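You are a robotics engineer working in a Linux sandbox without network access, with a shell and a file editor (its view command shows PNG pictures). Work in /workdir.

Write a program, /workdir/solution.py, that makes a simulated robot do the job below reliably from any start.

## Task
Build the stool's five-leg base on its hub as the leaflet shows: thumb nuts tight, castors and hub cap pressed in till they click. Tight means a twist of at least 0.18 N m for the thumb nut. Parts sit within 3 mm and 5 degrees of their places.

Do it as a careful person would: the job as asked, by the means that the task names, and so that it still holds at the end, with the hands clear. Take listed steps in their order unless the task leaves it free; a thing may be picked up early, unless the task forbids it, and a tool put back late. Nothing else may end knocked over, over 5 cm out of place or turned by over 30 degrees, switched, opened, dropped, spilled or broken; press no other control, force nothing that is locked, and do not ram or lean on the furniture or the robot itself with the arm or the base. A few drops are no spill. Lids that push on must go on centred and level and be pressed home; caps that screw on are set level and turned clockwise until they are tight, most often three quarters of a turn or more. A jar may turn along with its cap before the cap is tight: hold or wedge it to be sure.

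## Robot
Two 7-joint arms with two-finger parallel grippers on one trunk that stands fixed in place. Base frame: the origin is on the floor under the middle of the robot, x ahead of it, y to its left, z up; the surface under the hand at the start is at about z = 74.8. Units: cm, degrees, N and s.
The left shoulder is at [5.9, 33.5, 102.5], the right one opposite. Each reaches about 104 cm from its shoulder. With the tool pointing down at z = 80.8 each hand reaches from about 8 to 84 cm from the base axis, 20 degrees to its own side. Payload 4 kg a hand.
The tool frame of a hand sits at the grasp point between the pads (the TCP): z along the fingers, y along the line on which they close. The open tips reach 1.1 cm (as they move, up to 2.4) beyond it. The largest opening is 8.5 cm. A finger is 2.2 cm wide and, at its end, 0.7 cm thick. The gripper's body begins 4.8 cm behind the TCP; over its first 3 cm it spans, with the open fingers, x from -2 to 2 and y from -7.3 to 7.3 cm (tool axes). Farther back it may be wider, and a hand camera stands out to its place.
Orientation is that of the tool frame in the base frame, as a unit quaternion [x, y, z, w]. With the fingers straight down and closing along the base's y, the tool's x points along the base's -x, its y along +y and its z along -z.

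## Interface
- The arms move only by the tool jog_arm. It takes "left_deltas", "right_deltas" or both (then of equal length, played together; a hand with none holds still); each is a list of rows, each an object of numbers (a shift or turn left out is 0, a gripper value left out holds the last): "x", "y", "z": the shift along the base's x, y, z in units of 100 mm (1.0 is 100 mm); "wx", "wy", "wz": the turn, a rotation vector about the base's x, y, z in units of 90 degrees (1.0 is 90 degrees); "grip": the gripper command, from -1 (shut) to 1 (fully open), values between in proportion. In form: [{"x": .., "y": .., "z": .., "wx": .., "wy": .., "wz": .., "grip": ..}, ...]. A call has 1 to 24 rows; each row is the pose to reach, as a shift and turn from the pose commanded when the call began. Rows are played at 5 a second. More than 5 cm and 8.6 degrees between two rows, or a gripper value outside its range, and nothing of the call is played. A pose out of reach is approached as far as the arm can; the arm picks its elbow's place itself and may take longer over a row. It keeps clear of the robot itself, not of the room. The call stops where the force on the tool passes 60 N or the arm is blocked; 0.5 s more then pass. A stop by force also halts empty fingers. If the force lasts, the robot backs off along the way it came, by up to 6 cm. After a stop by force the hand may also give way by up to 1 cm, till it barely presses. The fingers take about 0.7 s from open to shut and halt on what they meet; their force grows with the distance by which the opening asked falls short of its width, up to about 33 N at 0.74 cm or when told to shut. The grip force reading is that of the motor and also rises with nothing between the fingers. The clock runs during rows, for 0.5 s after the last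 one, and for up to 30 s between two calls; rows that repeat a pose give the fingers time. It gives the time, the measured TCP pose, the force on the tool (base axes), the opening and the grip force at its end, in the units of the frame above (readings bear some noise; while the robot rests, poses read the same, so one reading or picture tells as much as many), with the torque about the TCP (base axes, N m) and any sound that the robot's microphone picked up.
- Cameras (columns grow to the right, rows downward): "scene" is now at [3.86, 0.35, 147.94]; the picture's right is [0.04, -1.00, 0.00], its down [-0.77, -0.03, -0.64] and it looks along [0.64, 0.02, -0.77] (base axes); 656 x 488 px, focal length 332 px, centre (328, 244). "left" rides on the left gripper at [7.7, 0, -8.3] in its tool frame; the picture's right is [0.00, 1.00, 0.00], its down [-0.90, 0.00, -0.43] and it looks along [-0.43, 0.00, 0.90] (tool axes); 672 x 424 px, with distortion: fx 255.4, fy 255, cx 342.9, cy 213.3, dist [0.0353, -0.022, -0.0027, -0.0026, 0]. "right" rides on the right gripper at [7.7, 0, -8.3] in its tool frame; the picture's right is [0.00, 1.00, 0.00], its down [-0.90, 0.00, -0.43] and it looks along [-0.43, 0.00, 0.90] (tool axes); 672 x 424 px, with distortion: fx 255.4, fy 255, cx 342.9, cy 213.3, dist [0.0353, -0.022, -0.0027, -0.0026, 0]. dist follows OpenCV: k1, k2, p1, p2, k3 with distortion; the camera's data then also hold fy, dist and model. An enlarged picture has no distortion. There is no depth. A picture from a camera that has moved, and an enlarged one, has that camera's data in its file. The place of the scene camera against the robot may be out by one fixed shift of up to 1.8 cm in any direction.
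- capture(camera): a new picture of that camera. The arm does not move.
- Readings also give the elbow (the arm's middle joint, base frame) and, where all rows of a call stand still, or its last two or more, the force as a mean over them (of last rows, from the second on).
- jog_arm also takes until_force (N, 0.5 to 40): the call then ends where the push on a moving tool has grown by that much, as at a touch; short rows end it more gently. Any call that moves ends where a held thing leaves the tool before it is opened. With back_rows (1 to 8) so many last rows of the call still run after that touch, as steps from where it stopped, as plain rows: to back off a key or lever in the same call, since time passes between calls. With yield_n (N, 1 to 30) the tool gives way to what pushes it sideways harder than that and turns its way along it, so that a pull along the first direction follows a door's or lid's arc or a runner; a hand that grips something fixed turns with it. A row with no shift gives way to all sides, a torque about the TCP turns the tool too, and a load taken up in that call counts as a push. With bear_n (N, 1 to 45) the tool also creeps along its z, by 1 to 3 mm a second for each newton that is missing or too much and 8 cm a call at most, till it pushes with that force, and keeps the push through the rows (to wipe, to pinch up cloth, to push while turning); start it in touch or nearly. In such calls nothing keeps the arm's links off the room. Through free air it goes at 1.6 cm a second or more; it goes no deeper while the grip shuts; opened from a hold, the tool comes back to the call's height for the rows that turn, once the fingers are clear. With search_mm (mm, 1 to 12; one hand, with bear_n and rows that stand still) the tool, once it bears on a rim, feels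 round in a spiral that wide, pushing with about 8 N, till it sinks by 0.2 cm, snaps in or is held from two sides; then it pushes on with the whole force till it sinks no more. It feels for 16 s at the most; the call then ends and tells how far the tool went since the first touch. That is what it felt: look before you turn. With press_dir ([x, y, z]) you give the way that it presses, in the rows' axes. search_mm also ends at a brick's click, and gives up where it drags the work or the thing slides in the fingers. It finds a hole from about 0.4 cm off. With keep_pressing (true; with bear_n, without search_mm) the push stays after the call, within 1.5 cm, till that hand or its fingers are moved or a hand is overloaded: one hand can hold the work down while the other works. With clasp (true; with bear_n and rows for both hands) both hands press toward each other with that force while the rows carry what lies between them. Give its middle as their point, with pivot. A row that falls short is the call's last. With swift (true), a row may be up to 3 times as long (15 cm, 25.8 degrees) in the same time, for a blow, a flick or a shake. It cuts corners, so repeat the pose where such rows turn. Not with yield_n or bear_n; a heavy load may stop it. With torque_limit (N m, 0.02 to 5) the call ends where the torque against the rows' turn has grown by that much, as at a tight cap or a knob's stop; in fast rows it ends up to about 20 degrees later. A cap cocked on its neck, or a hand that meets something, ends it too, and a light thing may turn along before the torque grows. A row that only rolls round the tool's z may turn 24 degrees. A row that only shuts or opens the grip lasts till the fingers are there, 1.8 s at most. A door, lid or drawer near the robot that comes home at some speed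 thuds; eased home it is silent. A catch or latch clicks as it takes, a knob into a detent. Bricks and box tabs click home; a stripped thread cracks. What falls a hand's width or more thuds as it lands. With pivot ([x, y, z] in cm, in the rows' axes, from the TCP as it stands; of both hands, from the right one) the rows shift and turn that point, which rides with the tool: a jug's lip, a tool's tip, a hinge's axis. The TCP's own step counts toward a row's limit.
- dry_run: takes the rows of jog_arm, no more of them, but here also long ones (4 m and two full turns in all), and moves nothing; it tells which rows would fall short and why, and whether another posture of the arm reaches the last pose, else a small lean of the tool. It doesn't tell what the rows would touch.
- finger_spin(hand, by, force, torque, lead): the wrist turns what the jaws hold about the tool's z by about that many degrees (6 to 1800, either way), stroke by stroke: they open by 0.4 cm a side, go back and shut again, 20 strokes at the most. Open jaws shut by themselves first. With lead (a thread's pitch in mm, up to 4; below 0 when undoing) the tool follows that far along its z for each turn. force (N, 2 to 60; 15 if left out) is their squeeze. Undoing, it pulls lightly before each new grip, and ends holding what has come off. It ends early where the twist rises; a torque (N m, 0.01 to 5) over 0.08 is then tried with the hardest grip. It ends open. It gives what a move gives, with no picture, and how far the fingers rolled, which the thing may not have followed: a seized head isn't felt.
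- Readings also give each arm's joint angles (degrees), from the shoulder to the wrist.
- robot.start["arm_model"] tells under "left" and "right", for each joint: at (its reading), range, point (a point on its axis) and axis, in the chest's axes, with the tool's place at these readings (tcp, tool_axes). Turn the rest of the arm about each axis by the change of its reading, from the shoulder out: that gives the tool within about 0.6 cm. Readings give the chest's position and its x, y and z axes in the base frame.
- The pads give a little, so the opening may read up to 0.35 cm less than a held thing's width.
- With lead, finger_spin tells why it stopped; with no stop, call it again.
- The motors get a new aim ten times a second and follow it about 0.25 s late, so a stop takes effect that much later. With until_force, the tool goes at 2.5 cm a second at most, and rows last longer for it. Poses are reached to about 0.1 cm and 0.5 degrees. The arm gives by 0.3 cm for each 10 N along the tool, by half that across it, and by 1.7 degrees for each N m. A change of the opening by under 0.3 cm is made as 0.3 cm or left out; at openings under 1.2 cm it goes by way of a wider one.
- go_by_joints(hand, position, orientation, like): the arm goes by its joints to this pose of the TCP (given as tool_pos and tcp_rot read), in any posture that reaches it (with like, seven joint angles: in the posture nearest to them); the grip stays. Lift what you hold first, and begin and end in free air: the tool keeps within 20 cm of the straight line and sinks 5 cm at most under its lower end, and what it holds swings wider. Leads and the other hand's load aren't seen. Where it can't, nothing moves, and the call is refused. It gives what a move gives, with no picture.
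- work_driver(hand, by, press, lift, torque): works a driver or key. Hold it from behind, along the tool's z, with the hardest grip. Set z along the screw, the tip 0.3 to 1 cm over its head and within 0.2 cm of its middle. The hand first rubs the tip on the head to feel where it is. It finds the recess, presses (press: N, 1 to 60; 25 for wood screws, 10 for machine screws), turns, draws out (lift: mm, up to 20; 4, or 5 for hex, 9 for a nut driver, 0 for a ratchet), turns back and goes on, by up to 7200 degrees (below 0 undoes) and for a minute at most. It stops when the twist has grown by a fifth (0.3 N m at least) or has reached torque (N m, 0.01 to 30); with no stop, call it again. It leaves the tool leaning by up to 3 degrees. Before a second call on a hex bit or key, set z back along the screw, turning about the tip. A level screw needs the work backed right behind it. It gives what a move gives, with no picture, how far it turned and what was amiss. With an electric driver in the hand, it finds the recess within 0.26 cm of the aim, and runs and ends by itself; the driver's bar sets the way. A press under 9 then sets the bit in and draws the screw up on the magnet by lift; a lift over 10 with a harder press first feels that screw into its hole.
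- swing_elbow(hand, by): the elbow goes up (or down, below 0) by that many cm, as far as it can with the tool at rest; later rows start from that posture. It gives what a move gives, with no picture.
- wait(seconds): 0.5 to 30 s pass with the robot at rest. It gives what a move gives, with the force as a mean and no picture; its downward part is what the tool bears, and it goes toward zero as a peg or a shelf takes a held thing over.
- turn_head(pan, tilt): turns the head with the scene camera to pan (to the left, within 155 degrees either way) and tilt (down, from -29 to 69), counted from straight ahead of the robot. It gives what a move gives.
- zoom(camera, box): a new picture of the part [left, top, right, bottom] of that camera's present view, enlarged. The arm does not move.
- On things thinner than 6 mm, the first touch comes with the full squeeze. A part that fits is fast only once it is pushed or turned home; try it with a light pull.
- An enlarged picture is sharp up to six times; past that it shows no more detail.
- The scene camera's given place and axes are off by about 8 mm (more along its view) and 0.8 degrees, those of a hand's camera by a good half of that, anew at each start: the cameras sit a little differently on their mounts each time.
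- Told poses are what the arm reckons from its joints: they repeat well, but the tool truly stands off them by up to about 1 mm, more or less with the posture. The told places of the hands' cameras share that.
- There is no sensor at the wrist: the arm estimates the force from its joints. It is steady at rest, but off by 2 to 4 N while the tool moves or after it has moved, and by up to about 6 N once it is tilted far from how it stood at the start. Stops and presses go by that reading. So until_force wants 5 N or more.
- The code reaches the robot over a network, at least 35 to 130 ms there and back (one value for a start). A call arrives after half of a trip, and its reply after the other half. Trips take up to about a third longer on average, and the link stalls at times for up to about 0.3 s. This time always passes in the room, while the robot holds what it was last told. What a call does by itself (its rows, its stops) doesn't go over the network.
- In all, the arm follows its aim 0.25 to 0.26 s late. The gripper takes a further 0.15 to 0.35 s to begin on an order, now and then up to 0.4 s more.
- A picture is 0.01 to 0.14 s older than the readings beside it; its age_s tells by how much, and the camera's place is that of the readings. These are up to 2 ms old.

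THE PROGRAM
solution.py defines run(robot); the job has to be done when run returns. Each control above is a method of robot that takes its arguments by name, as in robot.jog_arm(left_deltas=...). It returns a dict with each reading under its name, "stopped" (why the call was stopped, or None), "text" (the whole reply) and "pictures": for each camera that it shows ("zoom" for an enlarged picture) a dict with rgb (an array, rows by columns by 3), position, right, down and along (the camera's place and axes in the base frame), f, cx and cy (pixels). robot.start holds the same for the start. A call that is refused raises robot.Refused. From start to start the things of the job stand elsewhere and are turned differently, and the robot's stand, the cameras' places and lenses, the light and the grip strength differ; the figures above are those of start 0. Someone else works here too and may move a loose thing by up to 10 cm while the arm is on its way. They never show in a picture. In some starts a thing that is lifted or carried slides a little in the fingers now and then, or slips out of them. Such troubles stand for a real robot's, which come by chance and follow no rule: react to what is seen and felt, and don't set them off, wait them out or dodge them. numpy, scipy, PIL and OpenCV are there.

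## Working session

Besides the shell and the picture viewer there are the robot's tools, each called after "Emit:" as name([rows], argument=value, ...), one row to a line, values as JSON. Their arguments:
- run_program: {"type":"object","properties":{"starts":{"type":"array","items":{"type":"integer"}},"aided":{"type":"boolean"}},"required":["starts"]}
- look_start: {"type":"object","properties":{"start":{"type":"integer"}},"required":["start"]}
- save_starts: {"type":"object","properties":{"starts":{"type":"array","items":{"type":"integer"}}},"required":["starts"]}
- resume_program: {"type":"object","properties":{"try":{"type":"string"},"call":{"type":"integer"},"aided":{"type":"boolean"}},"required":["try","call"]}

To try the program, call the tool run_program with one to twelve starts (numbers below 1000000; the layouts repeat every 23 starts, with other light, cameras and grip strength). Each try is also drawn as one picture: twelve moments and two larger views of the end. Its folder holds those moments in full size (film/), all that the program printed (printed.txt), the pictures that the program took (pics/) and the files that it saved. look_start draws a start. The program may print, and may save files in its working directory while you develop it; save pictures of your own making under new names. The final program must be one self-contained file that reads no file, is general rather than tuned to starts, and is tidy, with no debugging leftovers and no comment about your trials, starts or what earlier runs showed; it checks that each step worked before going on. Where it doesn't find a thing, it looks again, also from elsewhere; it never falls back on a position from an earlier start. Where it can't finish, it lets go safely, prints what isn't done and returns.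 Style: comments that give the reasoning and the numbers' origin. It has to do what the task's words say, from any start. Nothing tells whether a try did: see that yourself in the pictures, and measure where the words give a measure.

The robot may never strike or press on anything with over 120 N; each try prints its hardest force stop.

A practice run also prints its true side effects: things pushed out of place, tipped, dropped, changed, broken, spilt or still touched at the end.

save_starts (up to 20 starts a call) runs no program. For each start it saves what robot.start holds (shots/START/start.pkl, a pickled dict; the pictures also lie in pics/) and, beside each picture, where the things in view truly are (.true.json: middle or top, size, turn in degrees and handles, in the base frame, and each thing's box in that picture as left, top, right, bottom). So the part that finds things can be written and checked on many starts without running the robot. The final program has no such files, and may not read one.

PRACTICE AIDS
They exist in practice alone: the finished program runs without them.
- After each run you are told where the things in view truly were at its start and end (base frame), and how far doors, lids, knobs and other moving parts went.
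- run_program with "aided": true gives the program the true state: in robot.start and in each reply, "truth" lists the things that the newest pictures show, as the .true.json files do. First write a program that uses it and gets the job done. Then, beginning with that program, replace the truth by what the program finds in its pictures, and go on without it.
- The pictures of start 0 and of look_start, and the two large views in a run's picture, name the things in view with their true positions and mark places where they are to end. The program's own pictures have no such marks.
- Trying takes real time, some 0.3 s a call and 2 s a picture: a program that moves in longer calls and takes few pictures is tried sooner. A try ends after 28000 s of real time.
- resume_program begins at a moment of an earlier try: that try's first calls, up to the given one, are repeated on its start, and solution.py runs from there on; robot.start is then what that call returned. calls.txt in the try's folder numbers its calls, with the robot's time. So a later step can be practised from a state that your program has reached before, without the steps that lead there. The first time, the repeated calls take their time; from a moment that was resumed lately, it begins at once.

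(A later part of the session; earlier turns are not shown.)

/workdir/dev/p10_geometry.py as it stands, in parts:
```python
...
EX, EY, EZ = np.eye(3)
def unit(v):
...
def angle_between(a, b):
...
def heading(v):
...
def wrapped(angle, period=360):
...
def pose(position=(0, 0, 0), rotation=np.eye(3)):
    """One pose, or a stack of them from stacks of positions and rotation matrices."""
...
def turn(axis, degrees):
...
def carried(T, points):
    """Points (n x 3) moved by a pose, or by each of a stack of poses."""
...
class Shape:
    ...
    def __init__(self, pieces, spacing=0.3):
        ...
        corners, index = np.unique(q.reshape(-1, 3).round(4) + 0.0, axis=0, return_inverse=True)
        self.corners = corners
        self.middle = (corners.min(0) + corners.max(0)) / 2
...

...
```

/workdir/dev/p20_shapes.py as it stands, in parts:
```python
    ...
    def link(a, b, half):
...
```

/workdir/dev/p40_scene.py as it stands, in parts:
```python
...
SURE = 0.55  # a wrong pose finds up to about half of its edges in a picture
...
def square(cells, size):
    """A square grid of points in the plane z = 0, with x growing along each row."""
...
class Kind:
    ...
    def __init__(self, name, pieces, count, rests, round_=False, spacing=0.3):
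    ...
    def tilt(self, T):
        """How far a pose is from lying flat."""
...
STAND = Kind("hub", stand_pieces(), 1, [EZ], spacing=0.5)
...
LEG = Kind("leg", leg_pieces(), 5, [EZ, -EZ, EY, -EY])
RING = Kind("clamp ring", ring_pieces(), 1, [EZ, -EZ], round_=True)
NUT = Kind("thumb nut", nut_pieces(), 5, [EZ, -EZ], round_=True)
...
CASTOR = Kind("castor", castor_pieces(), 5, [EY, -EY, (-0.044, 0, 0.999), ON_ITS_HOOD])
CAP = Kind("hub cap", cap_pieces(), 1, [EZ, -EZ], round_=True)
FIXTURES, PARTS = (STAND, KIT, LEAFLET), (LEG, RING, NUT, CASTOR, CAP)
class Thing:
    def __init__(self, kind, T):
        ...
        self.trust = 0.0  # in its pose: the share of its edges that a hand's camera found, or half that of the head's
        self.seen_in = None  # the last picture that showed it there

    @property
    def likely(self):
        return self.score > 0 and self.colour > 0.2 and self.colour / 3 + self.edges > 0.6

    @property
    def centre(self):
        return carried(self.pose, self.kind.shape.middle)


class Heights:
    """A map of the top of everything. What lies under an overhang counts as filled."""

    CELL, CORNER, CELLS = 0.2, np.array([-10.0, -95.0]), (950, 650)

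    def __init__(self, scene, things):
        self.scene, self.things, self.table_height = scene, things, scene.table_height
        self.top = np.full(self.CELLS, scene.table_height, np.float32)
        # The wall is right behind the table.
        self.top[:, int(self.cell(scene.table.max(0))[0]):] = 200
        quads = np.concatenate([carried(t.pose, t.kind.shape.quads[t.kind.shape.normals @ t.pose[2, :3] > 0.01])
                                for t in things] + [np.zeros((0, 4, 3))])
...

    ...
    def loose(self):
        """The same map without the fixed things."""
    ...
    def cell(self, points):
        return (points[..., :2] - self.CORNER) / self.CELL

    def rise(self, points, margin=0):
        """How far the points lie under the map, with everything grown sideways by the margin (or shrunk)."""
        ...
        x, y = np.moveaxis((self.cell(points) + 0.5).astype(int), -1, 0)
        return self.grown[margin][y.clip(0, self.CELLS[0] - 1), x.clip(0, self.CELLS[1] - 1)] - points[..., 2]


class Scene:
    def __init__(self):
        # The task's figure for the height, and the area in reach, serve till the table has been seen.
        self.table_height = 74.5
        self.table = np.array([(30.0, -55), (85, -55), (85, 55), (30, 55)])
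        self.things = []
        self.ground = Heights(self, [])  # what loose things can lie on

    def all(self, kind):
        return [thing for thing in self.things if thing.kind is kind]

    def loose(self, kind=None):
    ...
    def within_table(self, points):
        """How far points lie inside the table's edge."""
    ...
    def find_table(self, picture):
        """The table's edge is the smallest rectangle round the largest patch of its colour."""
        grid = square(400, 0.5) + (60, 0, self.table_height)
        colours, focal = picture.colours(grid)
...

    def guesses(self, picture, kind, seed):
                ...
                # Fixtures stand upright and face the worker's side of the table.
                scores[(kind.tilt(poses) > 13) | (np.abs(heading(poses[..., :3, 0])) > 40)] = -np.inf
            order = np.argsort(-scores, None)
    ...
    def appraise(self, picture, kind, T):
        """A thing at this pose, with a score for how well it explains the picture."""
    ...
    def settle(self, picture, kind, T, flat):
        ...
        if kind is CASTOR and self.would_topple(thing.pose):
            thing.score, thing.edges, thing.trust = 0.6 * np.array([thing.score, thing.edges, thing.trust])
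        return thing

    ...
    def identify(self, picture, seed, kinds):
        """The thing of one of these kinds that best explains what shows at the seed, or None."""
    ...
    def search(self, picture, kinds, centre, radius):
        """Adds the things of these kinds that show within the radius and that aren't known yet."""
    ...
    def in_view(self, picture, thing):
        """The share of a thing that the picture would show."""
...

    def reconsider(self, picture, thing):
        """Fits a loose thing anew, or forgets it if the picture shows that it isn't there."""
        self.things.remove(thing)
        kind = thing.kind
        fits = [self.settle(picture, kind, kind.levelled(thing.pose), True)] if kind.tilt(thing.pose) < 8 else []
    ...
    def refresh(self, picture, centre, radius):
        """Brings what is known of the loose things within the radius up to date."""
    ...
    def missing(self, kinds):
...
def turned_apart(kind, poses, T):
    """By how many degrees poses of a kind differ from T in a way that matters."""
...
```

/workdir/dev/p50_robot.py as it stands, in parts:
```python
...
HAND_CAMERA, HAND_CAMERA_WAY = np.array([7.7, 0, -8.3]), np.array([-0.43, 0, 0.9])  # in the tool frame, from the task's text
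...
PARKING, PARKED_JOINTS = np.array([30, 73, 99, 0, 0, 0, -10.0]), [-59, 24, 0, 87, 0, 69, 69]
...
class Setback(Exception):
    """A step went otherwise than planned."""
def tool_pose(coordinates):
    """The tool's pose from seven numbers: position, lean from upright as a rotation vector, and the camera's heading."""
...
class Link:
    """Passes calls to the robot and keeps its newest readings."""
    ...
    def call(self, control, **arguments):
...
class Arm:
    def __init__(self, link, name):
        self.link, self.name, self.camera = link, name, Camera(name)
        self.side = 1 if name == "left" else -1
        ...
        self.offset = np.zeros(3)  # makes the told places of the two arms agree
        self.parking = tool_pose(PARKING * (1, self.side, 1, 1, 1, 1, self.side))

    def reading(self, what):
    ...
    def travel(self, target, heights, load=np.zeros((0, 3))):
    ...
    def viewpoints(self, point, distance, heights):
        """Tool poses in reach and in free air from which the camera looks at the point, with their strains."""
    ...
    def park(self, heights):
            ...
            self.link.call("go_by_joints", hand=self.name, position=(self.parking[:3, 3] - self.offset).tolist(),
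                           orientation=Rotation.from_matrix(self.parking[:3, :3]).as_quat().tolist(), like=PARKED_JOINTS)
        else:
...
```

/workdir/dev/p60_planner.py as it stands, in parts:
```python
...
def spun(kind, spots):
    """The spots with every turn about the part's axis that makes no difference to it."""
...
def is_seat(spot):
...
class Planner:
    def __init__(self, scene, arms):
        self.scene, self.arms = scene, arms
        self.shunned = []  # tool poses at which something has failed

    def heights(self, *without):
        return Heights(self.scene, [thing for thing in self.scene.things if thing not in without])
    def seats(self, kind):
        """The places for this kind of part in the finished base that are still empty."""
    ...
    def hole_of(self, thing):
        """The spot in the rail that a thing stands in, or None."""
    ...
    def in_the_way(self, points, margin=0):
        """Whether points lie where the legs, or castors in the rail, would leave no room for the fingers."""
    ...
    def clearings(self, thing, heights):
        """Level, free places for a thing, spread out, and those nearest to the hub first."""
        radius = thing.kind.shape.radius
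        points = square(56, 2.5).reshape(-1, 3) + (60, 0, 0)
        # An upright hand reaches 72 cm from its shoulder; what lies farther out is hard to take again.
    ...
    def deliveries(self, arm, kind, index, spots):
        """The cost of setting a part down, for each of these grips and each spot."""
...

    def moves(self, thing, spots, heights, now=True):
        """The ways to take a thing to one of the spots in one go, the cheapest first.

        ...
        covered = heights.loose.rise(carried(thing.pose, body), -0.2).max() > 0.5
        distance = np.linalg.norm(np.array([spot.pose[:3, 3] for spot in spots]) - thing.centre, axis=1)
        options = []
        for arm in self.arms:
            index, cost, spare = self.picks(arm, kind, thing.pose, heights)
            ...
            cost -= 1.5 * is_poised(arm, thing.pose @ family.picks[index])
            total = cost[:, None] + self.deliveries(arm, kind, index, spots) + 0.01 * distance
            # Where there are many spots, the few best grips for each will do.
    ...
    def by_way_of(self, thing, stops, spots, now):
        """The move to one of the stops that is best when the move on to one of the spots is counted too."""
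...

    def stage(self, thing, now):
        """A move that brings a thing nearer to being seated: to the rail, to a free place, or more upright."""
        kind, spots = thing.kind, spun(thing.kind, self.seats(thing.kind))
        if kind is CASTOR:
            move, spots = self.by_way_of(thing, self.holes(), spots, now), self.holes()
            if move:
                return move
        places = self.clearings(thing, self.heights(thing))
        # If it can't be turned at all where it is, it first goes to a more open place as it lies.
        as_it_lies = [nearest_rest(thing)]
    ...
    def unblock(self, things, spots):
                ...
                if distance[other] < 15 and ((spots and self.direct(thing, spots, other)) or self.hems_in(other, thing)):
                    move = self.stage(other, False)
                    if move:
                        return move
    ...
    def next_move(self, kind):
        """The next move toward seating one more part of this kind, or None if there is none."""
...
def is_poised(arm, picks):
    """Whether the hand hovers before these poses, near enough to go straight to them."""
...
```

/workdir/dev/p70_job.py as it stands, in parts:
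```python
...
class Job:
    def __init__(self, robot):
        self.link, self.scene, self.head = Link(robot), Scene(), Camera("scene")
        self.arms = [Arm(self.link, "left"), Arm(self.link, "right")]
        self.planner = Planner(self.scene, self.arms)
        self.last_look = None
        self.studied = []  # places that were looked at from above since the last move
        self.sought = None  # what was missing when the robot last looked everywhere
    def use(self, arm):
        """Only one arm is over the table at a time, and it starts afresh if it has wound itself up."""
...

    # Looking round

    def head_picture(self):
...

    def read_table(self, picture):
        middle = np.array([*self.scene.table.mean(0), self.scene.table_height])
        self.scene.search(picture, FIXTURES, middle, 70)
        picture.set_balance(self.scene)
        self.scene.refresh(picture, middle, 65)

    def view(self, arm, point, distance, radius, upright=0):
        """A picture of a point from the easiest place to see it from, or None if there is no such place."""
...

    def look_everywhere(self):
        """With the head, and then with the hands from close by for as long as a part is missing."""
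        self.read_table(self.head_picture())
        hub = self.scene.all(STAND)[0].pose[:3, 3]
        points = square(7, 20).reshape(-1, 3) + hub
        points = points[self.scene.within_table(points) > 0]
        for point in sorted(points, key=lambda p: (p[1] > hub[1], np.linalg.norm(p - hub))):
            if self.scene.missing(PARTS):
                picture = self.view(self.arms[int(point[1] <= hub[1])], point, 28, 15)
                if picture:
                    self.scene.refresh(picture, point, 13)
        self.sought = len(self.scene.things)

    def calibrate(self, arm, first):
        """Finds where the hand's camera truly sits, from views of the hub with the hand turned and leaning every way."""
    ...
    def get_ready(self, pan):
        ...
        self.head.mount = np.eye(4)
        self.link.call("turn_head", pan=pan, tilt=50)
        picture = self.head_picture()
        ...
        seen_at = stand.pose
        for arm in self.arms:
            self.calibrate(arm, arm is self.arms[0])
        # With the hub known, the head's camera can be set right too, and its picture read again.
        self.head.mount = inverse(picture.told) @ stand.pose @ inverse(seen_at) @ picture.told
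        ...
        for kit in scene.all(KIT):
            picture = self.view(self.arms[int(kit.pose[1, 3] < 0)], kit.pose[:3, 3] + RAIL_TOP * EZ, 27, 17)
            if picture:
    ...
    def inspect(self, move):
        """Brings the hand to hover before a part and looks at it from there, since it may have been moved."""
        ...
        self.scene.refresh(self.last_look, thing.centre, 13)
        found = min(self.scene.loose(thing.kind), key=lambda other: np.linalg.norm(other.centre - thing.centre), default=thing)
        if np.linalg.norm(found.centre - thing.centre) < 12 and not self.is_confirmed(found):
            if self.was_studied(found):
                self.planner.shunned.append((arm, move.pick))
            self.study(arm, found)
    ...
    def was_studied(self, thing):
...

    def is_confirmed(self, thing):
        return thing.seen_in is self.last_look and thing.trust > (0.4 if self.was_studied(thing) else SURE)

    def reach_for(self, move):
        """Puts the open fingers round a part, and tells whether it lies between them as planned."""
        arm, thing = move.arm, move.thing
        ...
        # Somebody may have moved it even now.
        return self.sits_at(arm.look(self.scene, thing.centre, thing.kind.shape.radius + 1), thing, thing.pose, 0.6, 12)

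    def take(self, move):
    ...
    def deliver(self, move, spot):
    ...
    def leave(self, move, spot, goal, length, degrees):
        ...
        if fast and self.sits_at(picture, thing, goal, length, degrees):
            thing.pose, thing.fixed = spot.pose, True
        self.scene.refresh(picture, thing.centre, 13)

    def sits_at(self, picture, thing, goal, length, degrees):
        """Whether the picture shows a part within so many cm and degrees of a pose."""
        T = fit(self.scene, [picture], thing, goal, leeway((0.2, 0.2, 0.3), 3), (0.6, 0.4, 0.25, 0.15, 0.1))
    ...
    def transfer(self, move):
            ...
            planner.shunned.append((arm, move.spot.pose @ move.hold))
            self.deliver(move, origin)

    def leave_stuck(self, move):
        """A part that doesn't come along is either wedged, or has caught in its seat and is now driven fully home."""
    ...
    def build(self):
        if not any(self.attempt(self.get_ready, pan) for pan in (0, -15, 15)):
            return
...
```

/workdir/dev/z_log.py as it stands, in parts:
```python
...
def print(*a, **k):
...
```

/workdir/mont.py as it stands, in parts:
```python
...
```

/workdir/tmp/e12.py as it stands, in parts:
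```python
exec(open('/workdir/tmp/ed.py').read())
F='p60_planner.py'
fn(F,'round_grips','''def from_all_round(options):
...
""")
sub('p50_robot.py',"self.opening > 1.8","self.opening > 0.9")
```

View /workdir/tmp/a.png

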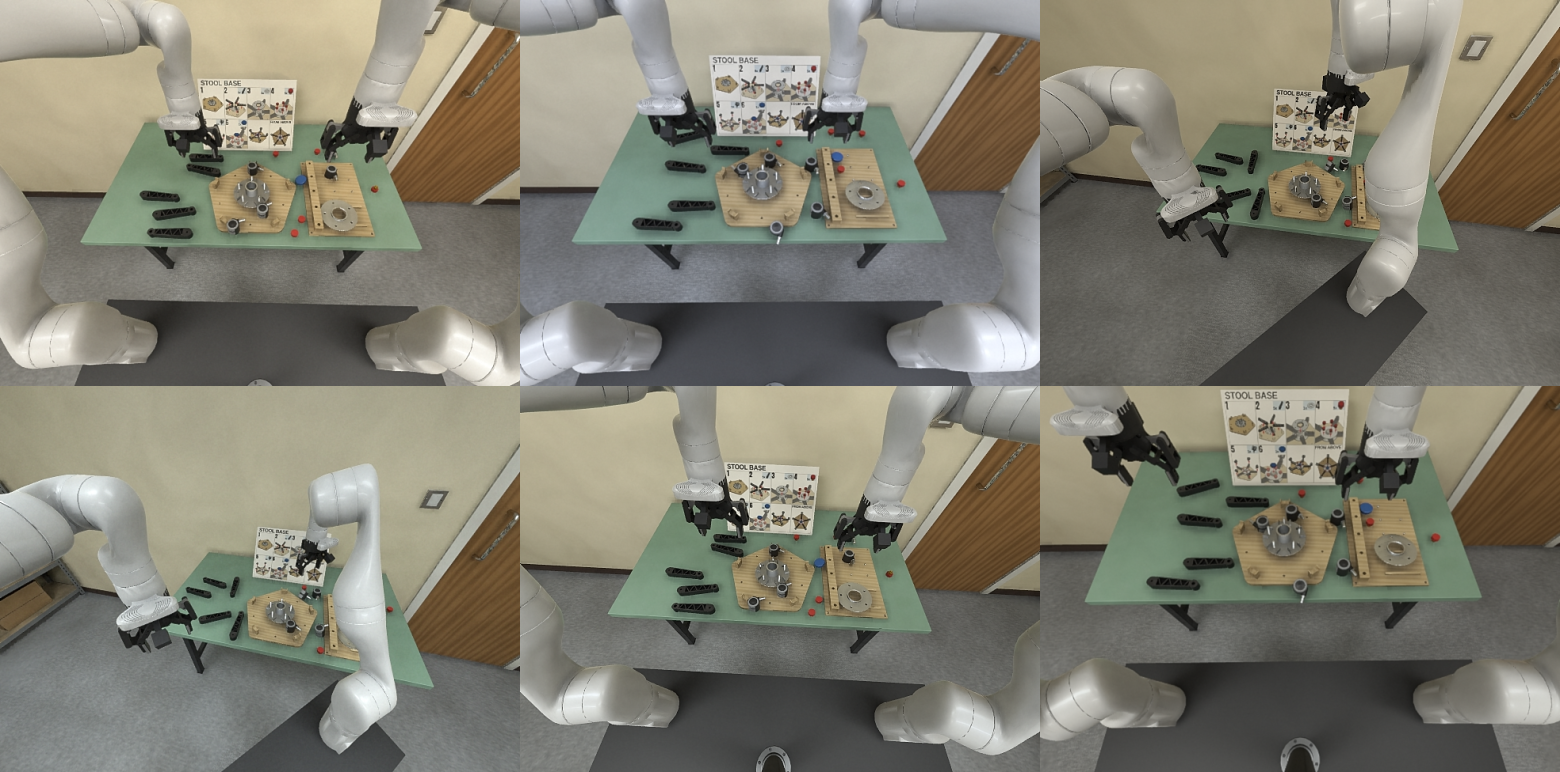

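Emit:
save_starts(starts=[86,109,132,35,36,42,58,59,65,1000,1001,1002,1003,1004,1005,1006,1007,1008,1009,1010])

```text
shots/86: start.pkl, pics/000_scene.true.json, pics/000_right.true.json, pics/000_left.true.json
shots/109: start.pkl, pics/000_scene.true.json, pics/000_right.true.json, pics/000_left.true.json
shots/132: start.pkl, pics/000_scene.true.json, pics/000_right.true.json, pics/000_left.true.json
shots/35: start.pkl, pics/000_scene.true.json, pics/000_right.true.json, pics/000_left.true.json
shots/36: start.pkl, pics/000_scene.true.json, pics/000_right.true.json, pics/000_left.true.json
shots/42: start.pkl, pics/000_scene.true.json, pics/000_right.true.json, pics/000_left.true.json
shots/58: start.pkl, pics/000_scene.true.json, pics/000_right.true.json, pics/000_left.true.json
shots/59: start.pkl, pics/000_scene.true.json, pics/000_right.true.json, pics/000_left.true.json
shots/65: start.pkl, pics/000_scene.true.json, pics/000_right.true.json, pics/000_left.true.json
shots/1000: start.pkl, pics/000_scene.true.json, pics/000_right.true.json, pics/000_left.true.json
shots/1001: start.pkl, pics/000_scene.true.json, pics/000_right.true.json, pics/000_left.true.json
shots/1002: start.pkl, pics/000_scene.true.json, pics/000_right.true.json, pics/000_left.true.json
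shots/1003: start.pkl, pics/000_scene.true.json, pics/000_right.true.json, pics/000_left.true.json
shots/1004: start.pkl, pics/000_scene.true.json, pics/000_right.true.json, pics/000_left.true.json
shots/1005: start.pkl, pics/000_scene.true.json, pics/000_right.true.json, pics/000_left.true.json
shots/1006: start.pkl, pics/000_scene.true.json, pics/000_right.true.json, pics/000_left.true.json
shots/1007: start.pkl, pics/000_scene.true.json, pics/000_right.true.json, pics/000_left.true.json
shots/1008: start.pkl, pics/000_scene.true.json, pics/000_right.true.json, pics/000_left.true.json
shots/1009: start.pkl, pics/000_scene.true.json, pics/000_right.true.json, pics/000_left.true.json
shots/1010: start.pkl, pics/000_scene.true.json, pics/000_right.true.json, pics/000_left.true.json
```

```bash
cd /workdir; cat > tmp/a.py <<'E'
import pickle,glob,json,numpy as np
for s in sorted((int(f.split('/')[1]) for f in glob.glob('shots/*/start.pkl')),key=lambda s:(s%23,s)):
    d=pickle.load(open(f'shots/{s}/start.pkl','rb')); tr=json.load(open(f'shots/{s}/pics/000_scene.true.json'))
    while isinstance(tr,dict): tr=tr.get('things') or tr.get('scene')
    hub=[t for t in tr if 'hub' in t['name'] and 'cap' not in t['name']]
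    print(s%23,s,d['head pan, tilt'],[(t['centre'][:2],t.get('yaw')) for t in hub][:1],'castor tilts',[t['tilt'] for t in tr if 'castor' in t['name'] and t['tilt']!=90],'nut',[t['tilt'] for t in tr if 'nut' in t['name'] and t['tilt']>3])
E
python tmp/a.py; python -c "
import json; print(str(json.load(open('/workdir/shots/40/pics/000_scene.true.json')))[:900])"
```

```text
0 0 [2.1, 50.5] [] castor tilts [71, 4] nut [65]
1 1 [-6.9, 56.7] [] castor tilts [99] nut []
2 2 [3.2, 56.6] [] castor tilts [98] nut []
3 3 [3.7, 64.5] [] castor tilts [98] nut []
4 4 [8.9, 51.2] [] castor tilts [] nut [90]
5 5 [-5.6, 51.1] [] castor tilts [80] nut []
6 6 [-1.1, 55.9] [] castor tilts [] nut []
7 7 [9.0, 52.6] [] castor tilts [106, 77] nut []
8 8 [-2.9, 55.9] [] castor tilts [128] nut []
9 9 [-2.7, 46.5] [] castor tilts [5] nut []
10 10 [-9.8, 47.5] [] castor tilts [98] nut [180]
11 11 [2.3, 53.0] [] castor tilts [100] nut []
11 1000 [1.6, 44.4] [] castor tilts [100] nut []
12 35 [-1.6, 59.0] [] castor tilts [7, 68] nut [90]
12 58 [1.8, 55.9] [] castor tilts [7, 68] nut [90]
12 1001 [-3.4, 55.4] [] castor tilts [7, 68] nut [90]
13 36 [-1.9, 58.6] [] castor tilts [73] nut []
13 59 [-6.2, 57.7] [] castor tilts [73] nut []
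13 1002 [-4.9, 58.3] [] castor tilts [73] nut []
14 1003 [8.2, 65.4] [] castor tilts [83, 128] nut [65]
15 1004 [4.0, 58.7] [] castor tilts [] nut []
16 1005 [5.5, 53.1] [] castor tilts [79] nut []
17 17 [-36.4, 49.5] [] castor tilts [101, 68] nut []
17 40 [-31.8, 39.2] [] castor tilts [101, 68] nut []
17 63 [-36.4, 49.5] [] castor tilts [101, 68] nut []
17 86 [-33.2, 53.0] [] castor tilts [101, 68] nut []
17 109 [-31.1, 42.5] [] castor tilts [101, 68] nut []
17 132 [-41.0, 47.3] [] castor tilts [101, 68] nut []
17 1006 [-36.0, 49.5] [] castor tilts [101, 68] nut []
18 1007 [7.2, 58.8] [] castor tilts [78, 76] nut []
19 42 [11.6, 53.0] [] castor tilts [85] nut []
19 65 [5.4, 53.0] [] castor tilts [85] nut []
19 1008 [8.8, 54.4] [] castor tilts [85] nut []
20 1009 [-6.0, 55.0] [] castor tilts [] nut []
21 21 [1.3, 53.4] [] castor tilts [] nut [180]
21 44 [2.7, 54.6] [] castor tilts [] nut [180]
21 1010 [4.2, 49.0] [] castor tilts [] nut [180]
22 22 [-0.4, 54.9] [] castor tilts [70] nut []
22 45 [-0.5, 61.4] [] castor tilts [70] nut []
{'time_s': 0.0, 'things': [{'name': 'stool leg', 'centre': [58.1, -25.7, 75.2], 'size': [15.8, 3.2, 2.4], 'yaw': -44.0, 'tilt': 0, 'foot_top_z': [74.0, 76.4], 'box': [289, 284, 308, 322]}, {'name': 'stool leg', 'centre': [92.6, -28.2, 75.2], 'size': [15.8, 3.2, 2.4], 'yaw': 34.0, 'tilt': 0, 'foot_top_z': [74.0, 76.4], 'box': [256, 242, 286, 257]}, {'name': 'stool leg', 'centre': [68.0, -18.8, 75.2], 'size': [15.8, 3.2, 2.4], 'yaw': -106.0, 'tilt': 0, 'foot_top_z': [74.0, 76.4], 'box': [250, 284, 292, 301]}, {'name': 'stool leg', 'centre': [89.6, -17.5, 75.2], 'size': [15.8, 3.2, 2.4], 'yaw': 39.0, 'tilt': 0, 'foot_top_z': [74.0, 76.4], 'box': [234, 254, 267, 269]}, {'name': 'stool leg', 'centre': [83.1, -36.7, 75.2], 'size': [15.8, 3.2, 2.4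], 'yaw': 142.0, 'tilt': 0, 'foot_top_z': [74.0, 76.4], 'box': [290, 241, 303, 268]}, {'name': 'clamp ring', 'centre': [25.2, -66.3, 76.0], 'size': [1
```

```bash
cd /workdir; cp -r dev tmp/dev_018; cat > tmp/b.py <<'E'
exec(open('/workdir/dev/lab.py').read())
def test(run,s,ns,at):
    L=[look(run,s,n) for n in ns]; sc=L[-1][0]; pics=[l[1] for l in L]
    thing=near(sc,CASTOR,at); sc.things.remove(thing); t0=time.time()
    def judged(T,reaches):
        T=fit(sc,pics,Thing(CASTOR,T),T,leeway(1,15),reaches,count=150)
        A=[sc.appraise(p,CASTOR,T) for p in pics]
        return sum(a.score for a in A),T,A
    T=judged(thing.pose,(1.5,1,.6,.3))[1]
    R=[judged(T@turn(EZ,f)@turn(EY,a),(1,.6,.3,.15)) for f in (0,180) for a in range(0,360,30)]
    R.sort(key=lambda r:-r[0]); print(s,ns,desc(thing),'t%.0f'%(time.time()-t0),'slant/az to axle',[(round(angle_between(p.eye-thing.centre,EZ)),round(angle_between(p.eye-thing.centre,thing.pose[:3,1]))) for p in pics])
    shown=[]
    for sco,T,A in R:
        if all(turned_apart(CASTOR,T,U)>15 for U in shown) and len(shown)<3:
            shown.append(T); print('    %.0f'%sco,A[0].centre.round(1),'up',T[2,:3].round(2),'tilt %.0f'%angle_between(T[:3,2],EZ),'e',[round(a.edges,2) for a in A],'c',[round(a.colour,2) for a in A])
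test(18,12,(127,130,134),(56,-32))
test(18,12,(130,134),(56,-32))
test(18,12,(192,197),(66,-30))
test(18,12,(272,280),(66,-30))
test(18,19,(118,122),(52,-4))
test(18,19,(270,274),(52,-4))
test(18,19,(981,986),(52,-4))
E
python tmp/b.py
```

```text
12 (127, 130, 134) castor[ 56.9 -31.6  78.2]/3 s0.0 c0.00 e0.45 t2 slant/az to axle [(38, 92), (7, 83), (25, 88)]
    389 [ 56.7 -31.6  78.3] up [-0.07  0.05  1.  ] tilt 5 e [np.float64(0.73), np.float64(0.86), np.float64(0.87)] c [np.float64(2.44), np.float64(2.69), np.float64(2.72)]
    368 [ 56.6 -31.7  78.3] up [ 0.38 -0.05  0.92] tilt 23 e [np.float64(0.71), np.float64(0.77), np.float64(0.72)] c [np.float64(2.3), np.float64(2.7), np.float64(2.5)]
    361 [ 56.8 -31.4  78.3] up [ 0.1  -0.05  0.99] tilt 7 e [np.float64(0.67), np.float64(0.8), np.float64(0.84)] c [np.float64(2.13), np.float64(2.63), np.float64(2.53)]
12 (130, 134) castor[ 56.9 -31.6  78.2]/3 s0.0 c0.00 e0.45 t1 slant/az to axle [(7, 83), (25, 88)]
    274 [ 56.7 -31.5  78.3] up [-0.06  0.06  1.  ] tilt 5 e [np.float64(0.83), np.float64(0.87)] c [np.float64(2.68), np.float64(2.72)]
    264 [ 56.8 -31.4  78.3] up [ 0.13 -0.05  0.99] tilt 8 e [np.float64(0.8), np.float64(0.83)] c [np.float64(2.66), np.float64(2.58)]
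    254 [ 56.6 -31.7  78.4] up [ 0.39 -0.05  0.92] tilt 23 e [np.float64(0.77), np.float64(0.72)] c [np.float64(2.72), np.float64(2.52)]
12 (192, 197) castor[ 66.6 -30.3  78.3]/12 s0.0 c0.00 e0.86 t1 slant/az to axle [(5, 91), (21, 91)]
    274 [ 66.6 -30.6  78.3] up [-0.2  -0.    0.98] tilt 11 e [np.float64(0.95), np.float64(0.93)] c [np.float64(2.69), np.float64(2.7)]
    263 [ 66.6 -30.3  78.3] up [ 0.2  -0.    0.98] tilt 12 e [np.float64(0.87), np.float64(0.85)] c [np.float64(2.6), np.float64(2.62)]
    217 [ 66.4 -31.3  78.8] up [0.85 0.   0.52] tilt 59 e [np.float64(0.73), np.float64(0.6)] c [np.float64(2.49), np.float64(2.49)]
12 (272, 280) castor[ 66.6 -30.5  78.3]/19 s0.0 c0.00 e0.81 t1 slant/az to axle [(36, 92), (31, 67)]
    279 [ 66.7 -30.5  78.3] up [-0.18 -0.    0.98] tilt 11 e [np.float64(0.79), np.float64(0.76)] c [np.float64(2.54), np.float64(2.57)]
    259 [ 66.7 -30.4  78.3] up [0.33 0.   0.94] tilt 19 e [np.float64(0.8), np.float64(0.65)] c [np.float64(2.37), np.float64(2.46)]
    247 [ 66.6 -30.8  78.5] up [0.61 0.   0.8 ] tilt 37 e [np.float64(0.58), np.float64(0.61)] c [np.float64(2.3), np.float64(2.44)]
19 (118, 122) castor[52.1 -4.3 75.6]/47 s0.0 c0.00 e0.45 t1 slant/az to axle [(40, 91), (5, 85)]
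    191 [51.4 -4.4 76.7] up [0.98 0.21 0.03] tilt 88 e [np.float64(0.73), np.float64(0.81)] c [np.float64(1.89), np.float64(2.27)]
    167 [51.7 -4.5 76. ] up [0.81 0.21 0.55] tilt 57 e [np.float64(0.58), np.float64(0.7)] c [np.float64(1.82), np.float64(2.55)]
    158 [51.8 -4.5 76. ] up [-0.62 -0.2   0.76] tilt 41 e [np.float64(0.53), np.float64(0.61)] c [np.float64(1.71), np.float64(2.29)]
19 (270, 274) castor[51.8 -4.4 75.8]/44 s0.0 c0.00 e0.55 t1 slant/az to axle [(37, 91), (6, 95)]
    194 [51.5 -4.2 76.7] up [0.98 0.21 0.04] tilt 88 e [np.float64(0.76), np.float64(0.8)] c [np.float64(1.95), np.float64(2.29)]
    167 [51.8 -4.4 76. ] up [0.78 0.19 0.6 ] tilt 53 e [np.float64(0.62), np.float64(0.69)] c [np.float64(1.89), np.float64(2.54)]
    152 [52.4 -4.5 75.9] up [0.28 0.19 0.94] tilt 20 e [np.float64(0.58), np.float64(0.52)] c [np.float64(1.88), np.float64(2.27)]
19 (981, 986) castor[51.3 -4.2 76.6]/86 s0.0 c0.00 e0.71 t1 slant/az to axle [(71, 7), (5, 84)]
    186 [51.4 -4.2 76.7] up [0.98 0.2  0.04] tilt 88 e [np.float64(0.78), np.float64(0.77)] c [np.float64(1.28), np.float64(2.32)]
    164 [52.1 -4.  78.1] up [-0.51 -0.2  -0.84] tilt 147 e [np.float64(0.62), np.float64(0.5)] c [np.float64(0.95), np.float64(1.71)]
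    160 [51.6 -4.4 76. ] up [0.82 0.2  0.53] tilt 58 e [np.float64(0.8), np.float64(0.67)] c [np.float64(1.25), np.float64(2.53)]
```

```bash
cd /workdir; cat > tmp/e.py <<'E'
exec(open('/workdir/tmp/ed.py').read())
F='p40_scene.py'
sub(F,'''        self.seen_in = None  # the last picture that showed it there
''','''        self.seen_in = None  # the last picture that showed it there
        self.known = False  # whether its pose was found from several sides
''')
sub(F,'''    CELL, CORNER, CELLS = 0.2, np.array([-10.0, -95.0]), (950, 650)
''','''    CELL, CELLS = 0.2, 750  # enough for the table, however it is turned
''')
sub(F,'''        self.top = np.full(self.CELLS, scene.table_height, np.float32)
        # The wall is right behind the table.
        self.top[:, int(self.cell(scene.table.max(0))[0]):] = 200
''','''        self.corner = scene.table.mean(0) - self.CELL * self.CELLS / 2
        self.top = np.full((self.CELLS, self.CELLS), scene.table_height, np.float32)
        # The wall is right behind the table.
        axes = turn(EZ, scene.facing)[:2, :2]
        wall = np.array([(0, -300), (300, -300), (300, 300), (0, 300)]) + ((scene.table @ axes[:, 0]).max(), 0)
        cv2.fillConvexPoly(self.top, self.cell(wall @ axes.T).astype(np.int32), 200)
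''')
sub(F,"self.CORNER","self.corner")
sub(F,"y.clip(0, self.CELLS[0] - 1), x.clip(0, self.CELLS[1] - 1)","y.clip(0, self.CELLS - 1), x.clip(0, self.CELLS - 1)")
sub(F,'''    def __init__(self):
        # The task's figure for the height, and the area in reach, serve till the table has been seen.
        self.table_height = 74.5
        self.table = np.array([(30.0, -55), (85, -55), (85, 55), (30, 55)])
''','''    def __init__(self, bearing):
        self.bearing = bearing  # the heading from the robot to the work
        # The task's figure for the height, and the area in reach, serve till the table has been seen.
        self.table_height = 74.5
        self.table = np.array([(30, -55), (85, -55), (85, 55), (30, 55)]) @ turn(EZ, bearing)[:2, :2].T
''')
sub(F,'''    def all(self, kind):
''','''    @property
    def facing(self):
        """The heading from the table's front edge to its back."""
        return self.bearing + wrapped(heading(self.table[1] - self.table[0]) - self.bearing, 90)

    @property
    def middle(self):
        return np.array([*self.table.mean(0), self.table_height])

    def all(self, kind):
''')
sub(F,"grid = square(400, 0.5) + (60, 0, self.table_height)","grid = carried(turn(EZ, self.bearing), square(400, 0.5) + (60, 0, self.table_height))")
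sub(F,"scores[(kind.tilt(poses) > 13) | (np.abs(heading(poses[..., :3, 0])) > 40)] = -np.inf",
"askew = np.abs(wrapped(heading(poses[..., :3, 0]) - self.facing))\n                scores[(kind.tilt(poses) > 13) | (askew > 40)] = -np.inf")
sub(F,'''    def reconsider(self, picture, thing):
        """Fits a loose thing anew, or forgets it if the picture shows that it isn't there."""
        self.things.remove(thing)
''','''    def fit_to_all(self, pictures, kind, T, reaches):
        """The thing that comes of fitting a pose to several pictures together."""
        thing = Thing(kind, fit(self, pictures, Thing(kind, T), T, leeway(1, 15), reaches, count=200))
        each = [self.appraise(picture, kind, thing.pose) for picture in pictures]
        thing.score, thing.trust = np.mean([(one.score, one.trust) for one in each], 0)
        return thing

    def cross_check(self, pictures, thing):
        """Gives a loose thing the pose that best explains pictures from several sides."""
        def best_fit(poses, reaches):
            return max((self.fit_to_all(pictures, thing.kind, T, reaches) for T in poses), key=lambda one: one.score)

        self.things.remove(thing)
        readings = [thing] + [self.identify(picture, thing.centre, [thing.kind]) for picture in pictures]
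        best = best_fit([one.pose for one in readings if one], (1.5, 1, 0.6, 0.3, 0.15))
        if thing.kind is CASTOR:
            # Its wheels look the same however it is turned about its axle, so every such turn is tried.
            turns = turn(EZ, [[0.0], [180]]) @ turn(EY, np.arange(0.0, 360, 30))
            best = best_fit(best.pose @ turns.reshape(-1, 4, 4), (1, 0.6, 0.3, 0.15))
        best = best_fit([best.pose], (0.3, 0.2, 0.12))
        best.known = best.trust > 0.4
        self.things.append(best)

    def still_there(self, picture, thing):
        """Whether the picture agrees with a pose that is well known. A hand's camera may correct it a little."""
        T = fit(self, [picture], thing, thing.pose, leeway(0.15, 0.5), (0.5, 0.3, 0.15))
        agrees = np.divide(*edge_evidence(self, picture, thing, T)) > 0.4
        if agrees and picture.gripper:
            thing.pose = T
        return agrees

    def reconsider(self, picture, thing):
        """Fits a loose thing anew, or forgets it if the picture shows that it isn't there."""
        thing.known = thing.known and self.still_there(picture, thing)
        if thing.known:
            return
        self.things.remove(thing)
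''')
F='p50_robot.py'
sub(F,'''    def __init__(self, link, name):
''','''    def __init__(self, link, name, bearing):
''')
sub(F,'''        self.parking = tool_pose(PARKING * (1, self.side, 1, 1, 1, 1, self.side))
''','''        # If the work lies to this arm's side, it parks that much farther round.
        farther = max(0, self.side * bearing)
        self.parking = (pose(self.shoulder) @ turn(EZ, self.side * farther) @ pose(-self.shoulder)
                        @ tool_pose(PARKING * (1, self.side, 1, 1, 1, 1, self.side)))
        self.parked_joints = [PARKED_JOINTS[0] - farther, *PARKED_JOINTS[1:]]
''')
sub(F,"like=PARKED_JOINTS)","like=self.parked_joints)")
F='p60_planner.py'
sub(F,'''        self.shunned = []  # tool poses at which something has failed
''','''        self.shunned = []  # tool poses at which something has failed
        self.visited = []  # where parts were set down since one was last seated
''')
sub(F,"points = square(56, 2.5).reshape(-1, 3) + (60, 0, 0)","points = square(56, 2.5).reshape(-1, 3) + self.scene.middle * (1, 1, 0)")
sub(F,'''    def moves(self, thing, spots, heights, now=True):
''','''    def crowding(self, spots, heights):
        """The cost of setting a part down where it hems in another, or where one was put before to no avail."""
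        others = [thing.centre for thing in heights.loose.things if thing.kind is not RING and not self.hole_of(thing)]
        places = np.array([spot.pose[:3, 3] for spot in spots])
        distances = np.linalg.norm((places[:, None] - np.reshape(others + self.visited, (-1, 3)))[..., :2], axis=-1)
        return np.where([is_seat(spot) for spot in spots], 0, 0.8 * np.maximum(0, 8 - distances).sum(1))

    def moves(self, thing, spots, heights, now=True):
''')
sub(F,'''        distance = np.linalg.norm(np.array([spot.pose[:3, 3] for spot in spots]) - thing.centre, axis=1)
''','''        distance = np.linalg.norm(np.array([spot.pose[:3, 3] for spot in spots]) - thing.centre, axis=1)
        spot_costs = 0.01 * distance + now * self.crowding(spots, heights)
''')
sub(F,"self.deliveries(arm, kind, index, spots) + 0.01 * distance","self.deliveries(arm, kind, index, spots) + spot_costs")
sub(F,'''    def stage(self, thing, now):
        """A move that brings a thing nearer to being seated: to the rail, to a free place, or more upright."""
        kind, spots = thing.kind, spun(thing.kind, self.seats(thing.kind))
        if kind is CASTOR:
            move, spots = self.by_way_of(thing, self.holes(), spots, now), self.holes()
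            if move:
                return move
        places = self.clearings(thing, self.heights(thing))
''','''    def stage(self, thing, now, away_from=()):
        """A move that brings a thing nearer to being seated: to the rail, to a free place, or more upright."""
        def is_away(place):
            return all(np.linalg.norm((place - other.centre)[:2]) > 8 for other in away_from)

        kind, spots = thing.kind, spun(thing.kind, self.seats(thing.kind))
        if kind is CASTOR:
            holes = self.holes()
            move, spots = self.by_way_of(thing, [hole for hole in holes if is_away(hole.pose[:3, 3])], spots, now), holes
            if move:
                return move
        places = list(filter(is_away, self.clearings(thing, self.heights(thing))))
''')
sub(F,"move = self.stage(other, False)\n","move = self.stage(other, False, (other, thing))\n")
F='p70_job.py'
sub(F,'''        self.link, self.scene, self.head = Link(robot), Scene(), Camera("scene")
        self.arms = [Arm(self.link, "left"), Arm(self.link, "right")]
''','''        bearing = float(robot.start["head pan, tilt"][0])  # the head starts out looking at the work
        self.link, self.scene, self.head = Link(robot), Scene(bearing), Camera("scene")
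        self.arms = [Arm(self.link, "left", bearing), Arm(self.link, "right", bearing)]
''')
sub(F,"self.studied = []  # places that were looked at from above since the last move","self.studied = []  # places that were studied since the last move")
sub(F,'''    # Looking round
''','''    def arm_for(self, point):
        return min(self.planner.arms, key=lambda arm: np.linalg.norm(point - arm.shoulder))

    # Looking round
''')
fn(F,'read_table','''    def read_table(self, picture):
        self.scene.search(picture, FIXTURES, self.scene.middle, 70)
        picture.set_balance(self.scene)
        self.scene.refresh(picture, self.scene.middle, 65)
''')
fn(F,'view','''    def view(self, arm, point, distance, radius, side=None):
        """A picture of a point, from as nearly this side of it as is easy, or None if it can't be seen."""
        self.use(arm)
        heights = self.planner.heights()
        poses, cost = arm.viewpoints(point, distance, heights)
        if not len(poses):
            return None
        ways = unit(carried(poses, HAND_CAMERA) - point)
        if side is not None:
            hidden = heights.rise(point + np.arange(5.0, distance)[:, None, None] * ways).max(0) > 0
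            cost += angle_between(ways, side) / 12 + 3 * hidden
        arm.travel(poses[np.argmin(cost)], heights)
        return arm.look(self.scene, point, radius)
''')
fn(F,'look_everywhere','''    def look_everywhere(self):
        """With the head, and then with the hands from close by for as long as a part is missing."""
        self.read_table(self.head_picture())
        hub = self.scene.all(STAND)[0].pose[:3, 3]
        points = carried(pose(hub) @ turn(EZ, self.scene.facing), square(7, 19).reshape(-1, 3))
        points = points[self.scene.within_table(points) > 0]
        for point in sorted(points, key=lambda p: (self.arm_for(p).side, np.linalg.norm(p - hub))):
            if self.scene.missing(PARTS):
                picture = self.view(self.arm_for(point), point, 28, 15)
                if picture:
                    self.scene.refresh(picture, point, 13)
        self.sought = len(self.scene.things)
''')
sub(F,'''        for arm in self.arms:
            self.calibrate(arm, arm is self.arms[0])
''','''        # An arm that can't get a look at the hub takes no part. The nearer arm goes first.
        hub, heights = stand.pose[:3, 3], self.planner.heights()
        arms = [arm for arm in self.arms if len(arm.viewpoints(hub, 29, heights)[0]) > 5]
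        if not arms:
            raise Setback("the hub is out of reach")
        self.planner.arms = sorted(arms, key=lambda arm: np.linalg.norm(hub - arm.shoulder))
        for arm in self.planner.arms:
            self.calibrate(arm, arm is self.planner.arms[0])
''')
sub(F,"self.view(self.arms[int(kit.pose[1, 3] < 0)], kit.pose","self.view(self.arm_for(kit.centre), kit.pose")
sub(F,'''        found = min(self.scene.loose(thing.kind), key=lambda other: np.linalg.norm(other.centre - thing.centre), default=thing)
        if np.linalg.norm(found.centre - thing.centre) < 12 and not self.is_confirmed(found):
            if self.was_studied(found):
''','''        found = self.found_again(thing)
        if found and found.known:
            found.seen_in = self.last_look  # it may be hidden from here, but nothing speaks against it
        if found and not self.is_confirmed(found):
            if self.was_studied(found):
''')
fn(F,'study','''    def found_again(self, thing):
        """The loose thing that stands for this one after a new look, or None."""
        distances = {other: np.linalg.norm(other.centre - thing.centre) for other in self.scene.loose(thing.kind)}
        return min((other for other in distances if distances[other] < 12), key=distances.get, default=None)

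    def study(self, arm, thing):
        """Looks at a part from above and from both ends of its y axis, which for a castor is its axle."""
        self.studied.append(thing.centre)
        thing.known, radius = False, thing.kind.shape.radius + 2
        pictures = [self.view(arm, thing.centre, 21, radius, EZ)]
        if pictures[0]:
            self.scene.refresh(pictures[0], thing.centre, 13)
            thing = self.found_again(thing)
        if not (pictures[0] and thing):
            return
        for side in carried(turn(EZ, heading(thing.pose[:3, 1])) @ turn(EY, [55.0, -55]), EZ):
            try:
                pictures.append(self.view(arm, thing.centre, 21, radius, side))
            except Setback:
                pass  # the other views have to do
        pictures = [picture for picture in pictures if picture and self.scene.in_view(picture, thing) > 0.3]
        if pictures:
            self.scene.cross_check(pictures, thing)
''')
fn(F,'is_confirmed','''    def is_confirmed(self, thing):
        # Only a castor that lies on a wheel's face or stands in the rail is sure to be read rightly from one side.
        plain = thing.kind is not CASTOR or abs(thing.pose[2, 1]) > 0.7 or self.planner.hole_of(thing)
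        return self.last_look is not None and thing.seen_in is self.last_look and (thing.known or (plain and thing.trust > SURE))
''')
sub(F,'''        return self.sits_at(arm.look(self.scene, thing.centre, thing.kind.shape.radius + 1), thing, thing.pose, 0.6, 12)
''','''        picture = arm.look(self.scene, thing.centre, thing.kind.shape.radius + 1)
        return self.scene.in_view(picture, thing) < 0.3 or self.sits_at(picture, thing, thing.pose, 0.6, 12)
''')
sub(F,'''            thing.pose, thing.fixed = spot.pose, True
''','''            thing.pose, thing.fixed = spot.pose, True
            self.planner.visited.clear()
        else:
            self.planner.visited.append(thing.centre)
''')
sub(F,"        thing.trust = 0\n","        thing.trust, thing.known = 0, False\n")
sub(F,'''            self.deliver(move, origin)
''','''            self.deliver(move, origin)
            self.study(arm, thing)
''')
fn(F,'step','''    def review(self):
        """Looks at the base from above, and takes any part that is no longer in its seat for loose."""
        hub = self.scene.all(STAND)[0].pose[:3, 3]
        picture = self.view(self.arm_for(hub), hub, 36, 22, EZ)
        if not picture:
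            return
        # The ring's shiny plate shows too few edges from here; the nuts couldn't sit rightly without it.
        for thing in [thing for thing in self.scene.things if thing.fixed and thing.kind in (LEG, NUT, CASTOR, CAP)]:
            if self.scene.in_view(picture, thing) > 0.5 and not self.sits_at(picture, thing, thing.pose, 0.5, 10):
                print(f"a {thing.kind.name} is no longer in its seat")
                thing.fixed, thing.trust = False, 0
        self.scene.refresh(picture, hub, 22)

    def step(self):
        if self.scene.missing(PARTS) and len(self.scene.things) != self.sought:
            self.look_everywhere()
        kind = self.unfinished()[0]
        move = self.planner.next_move(kind)
        if move is None:
            # A part may only seem to be beyond help because its pose was misread.
            for thing in self.scene.loose():
                if (thing.kind is kind or self.planner.in_the_way(thing.centre)) and not (thing.known or self.was_studied(thing)):
                    return self.study(self.arm_for(thing.centre), thing)
            self.planner.shunned.clear()
            raise Setback(f"there is no way to go on with the {kind.name}")
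        if not (self.is_confirmed(move.thing) and is_poised(move.arm, move.pick)):
            return self.inspect(move)
        self.transfer(move)
        if kind not in self.unfinished():
            self.review()
''')
sub(F,"for pan in (0, -15, 15)):","for pan in self.scene.bearing + np.array([0, -15, 15])):")
sub(F,'self.link.call("turn_head", pan=pan, tilt=50)','self.link.call("turn_head", pan=float(pan), tilt=50)')
E
python tmp/e.py; grep -n "Scene()\|Arm(L" dev/lab.py tmp/t*.py tmp/c4.py | cut -c1-120; grep -n "hole_of\|upright" dev/p*.py | cut -c1-140
```

```text
dev/lab.py:43:    S,pic,tr=head(s); sc=Scene()
dev/lab.py:68:    d=pickle.load(open(f,'rb')); sc=Scene(); sc.table,sc.table_height=d['table'],d['h']
tmp/t10.py:22:    rng=np.random.default_rng(seed); sc=Scene(); sc.table_height=74.
tmp/t10.py:47:    arms=[Arm(L,'left'),Arm(L,'right')]
tmp/t10.py:68:    things,table=pickle.load(open(f'/workdir/tmp/stuck{s}.pkl','rb')); sc=Scene(); sc.table_height=74.; sc
tmp/t10.py:70:    arms=[Arm(L,'left'),Arm(L,'right')]
tmp/t2.py:5:    sc=Scene()
tmp/t7.py:15:    sc=Scene(); sc.table=table; pic.balance=bal
tmp/t7.py:22:            s2=Scene(); s2.table=table; s2.things=[Thing(t.kind,t.pose.copy()) for t in sc.things if t.fixe
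tmp/t9.py:11:    sc=Scene(); sc.table=table; sc.things=[Thing(KN[n],T) for n,T,e in things]
tmp/t9.py:12:    arms=[Arm(L,'left'),Arm(L,'right')]
dev/p20_shapes.py:10:LEG_LENGTH, LEG_HEIGHT = 12.8, 2.4  # from hole to hole, and upright
dev/p40_scene.py:224:                # Fixtures stand upright and face the worker's side of the table.
dev/p50_robot.py:23:    """The tool's pose from seven numbers: position, lean from upright as a rotation vector, and the camera's heading.""
dev/p50_robot.py:140:        # The upper arm's slant is counted from upright, toward the wrist.
dev/p50_robot.py:150:        # upright the first and third joints are in line, and wind up against each other.
dev/p60_planner.py:168:    def hole_of(self, thing):
dev/p60_planner.py:190:        # An upright hand reaches 72 cm from its shoulder; what lies farther out is hard to take again.
dev/p60_planner.py:261:        others = [thing.centre for thing in heights.loose.things if thing.kind is not RING and not self.hole_of(thing
dev/p60_planner.py:315:        """A move that brings a thing nearer to being seated: to the rail, to a free place, or more upright."""
dev/p60_planner.py:371:                   and thing.kind is not RING and self.in_the_way(thing.centre) and not self.hole_of(thing)]
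dev/p70_job.py:225:        plain = thing.kind is not CASTOR or abs(thing.pose[2, 1]) > 0.7 or self.planner.hole_of(thing)
dev/p70_job.py:365:        origin = planner.hole_of(thing) or Spot(move.pick @ inverse(move.hold), None)
```

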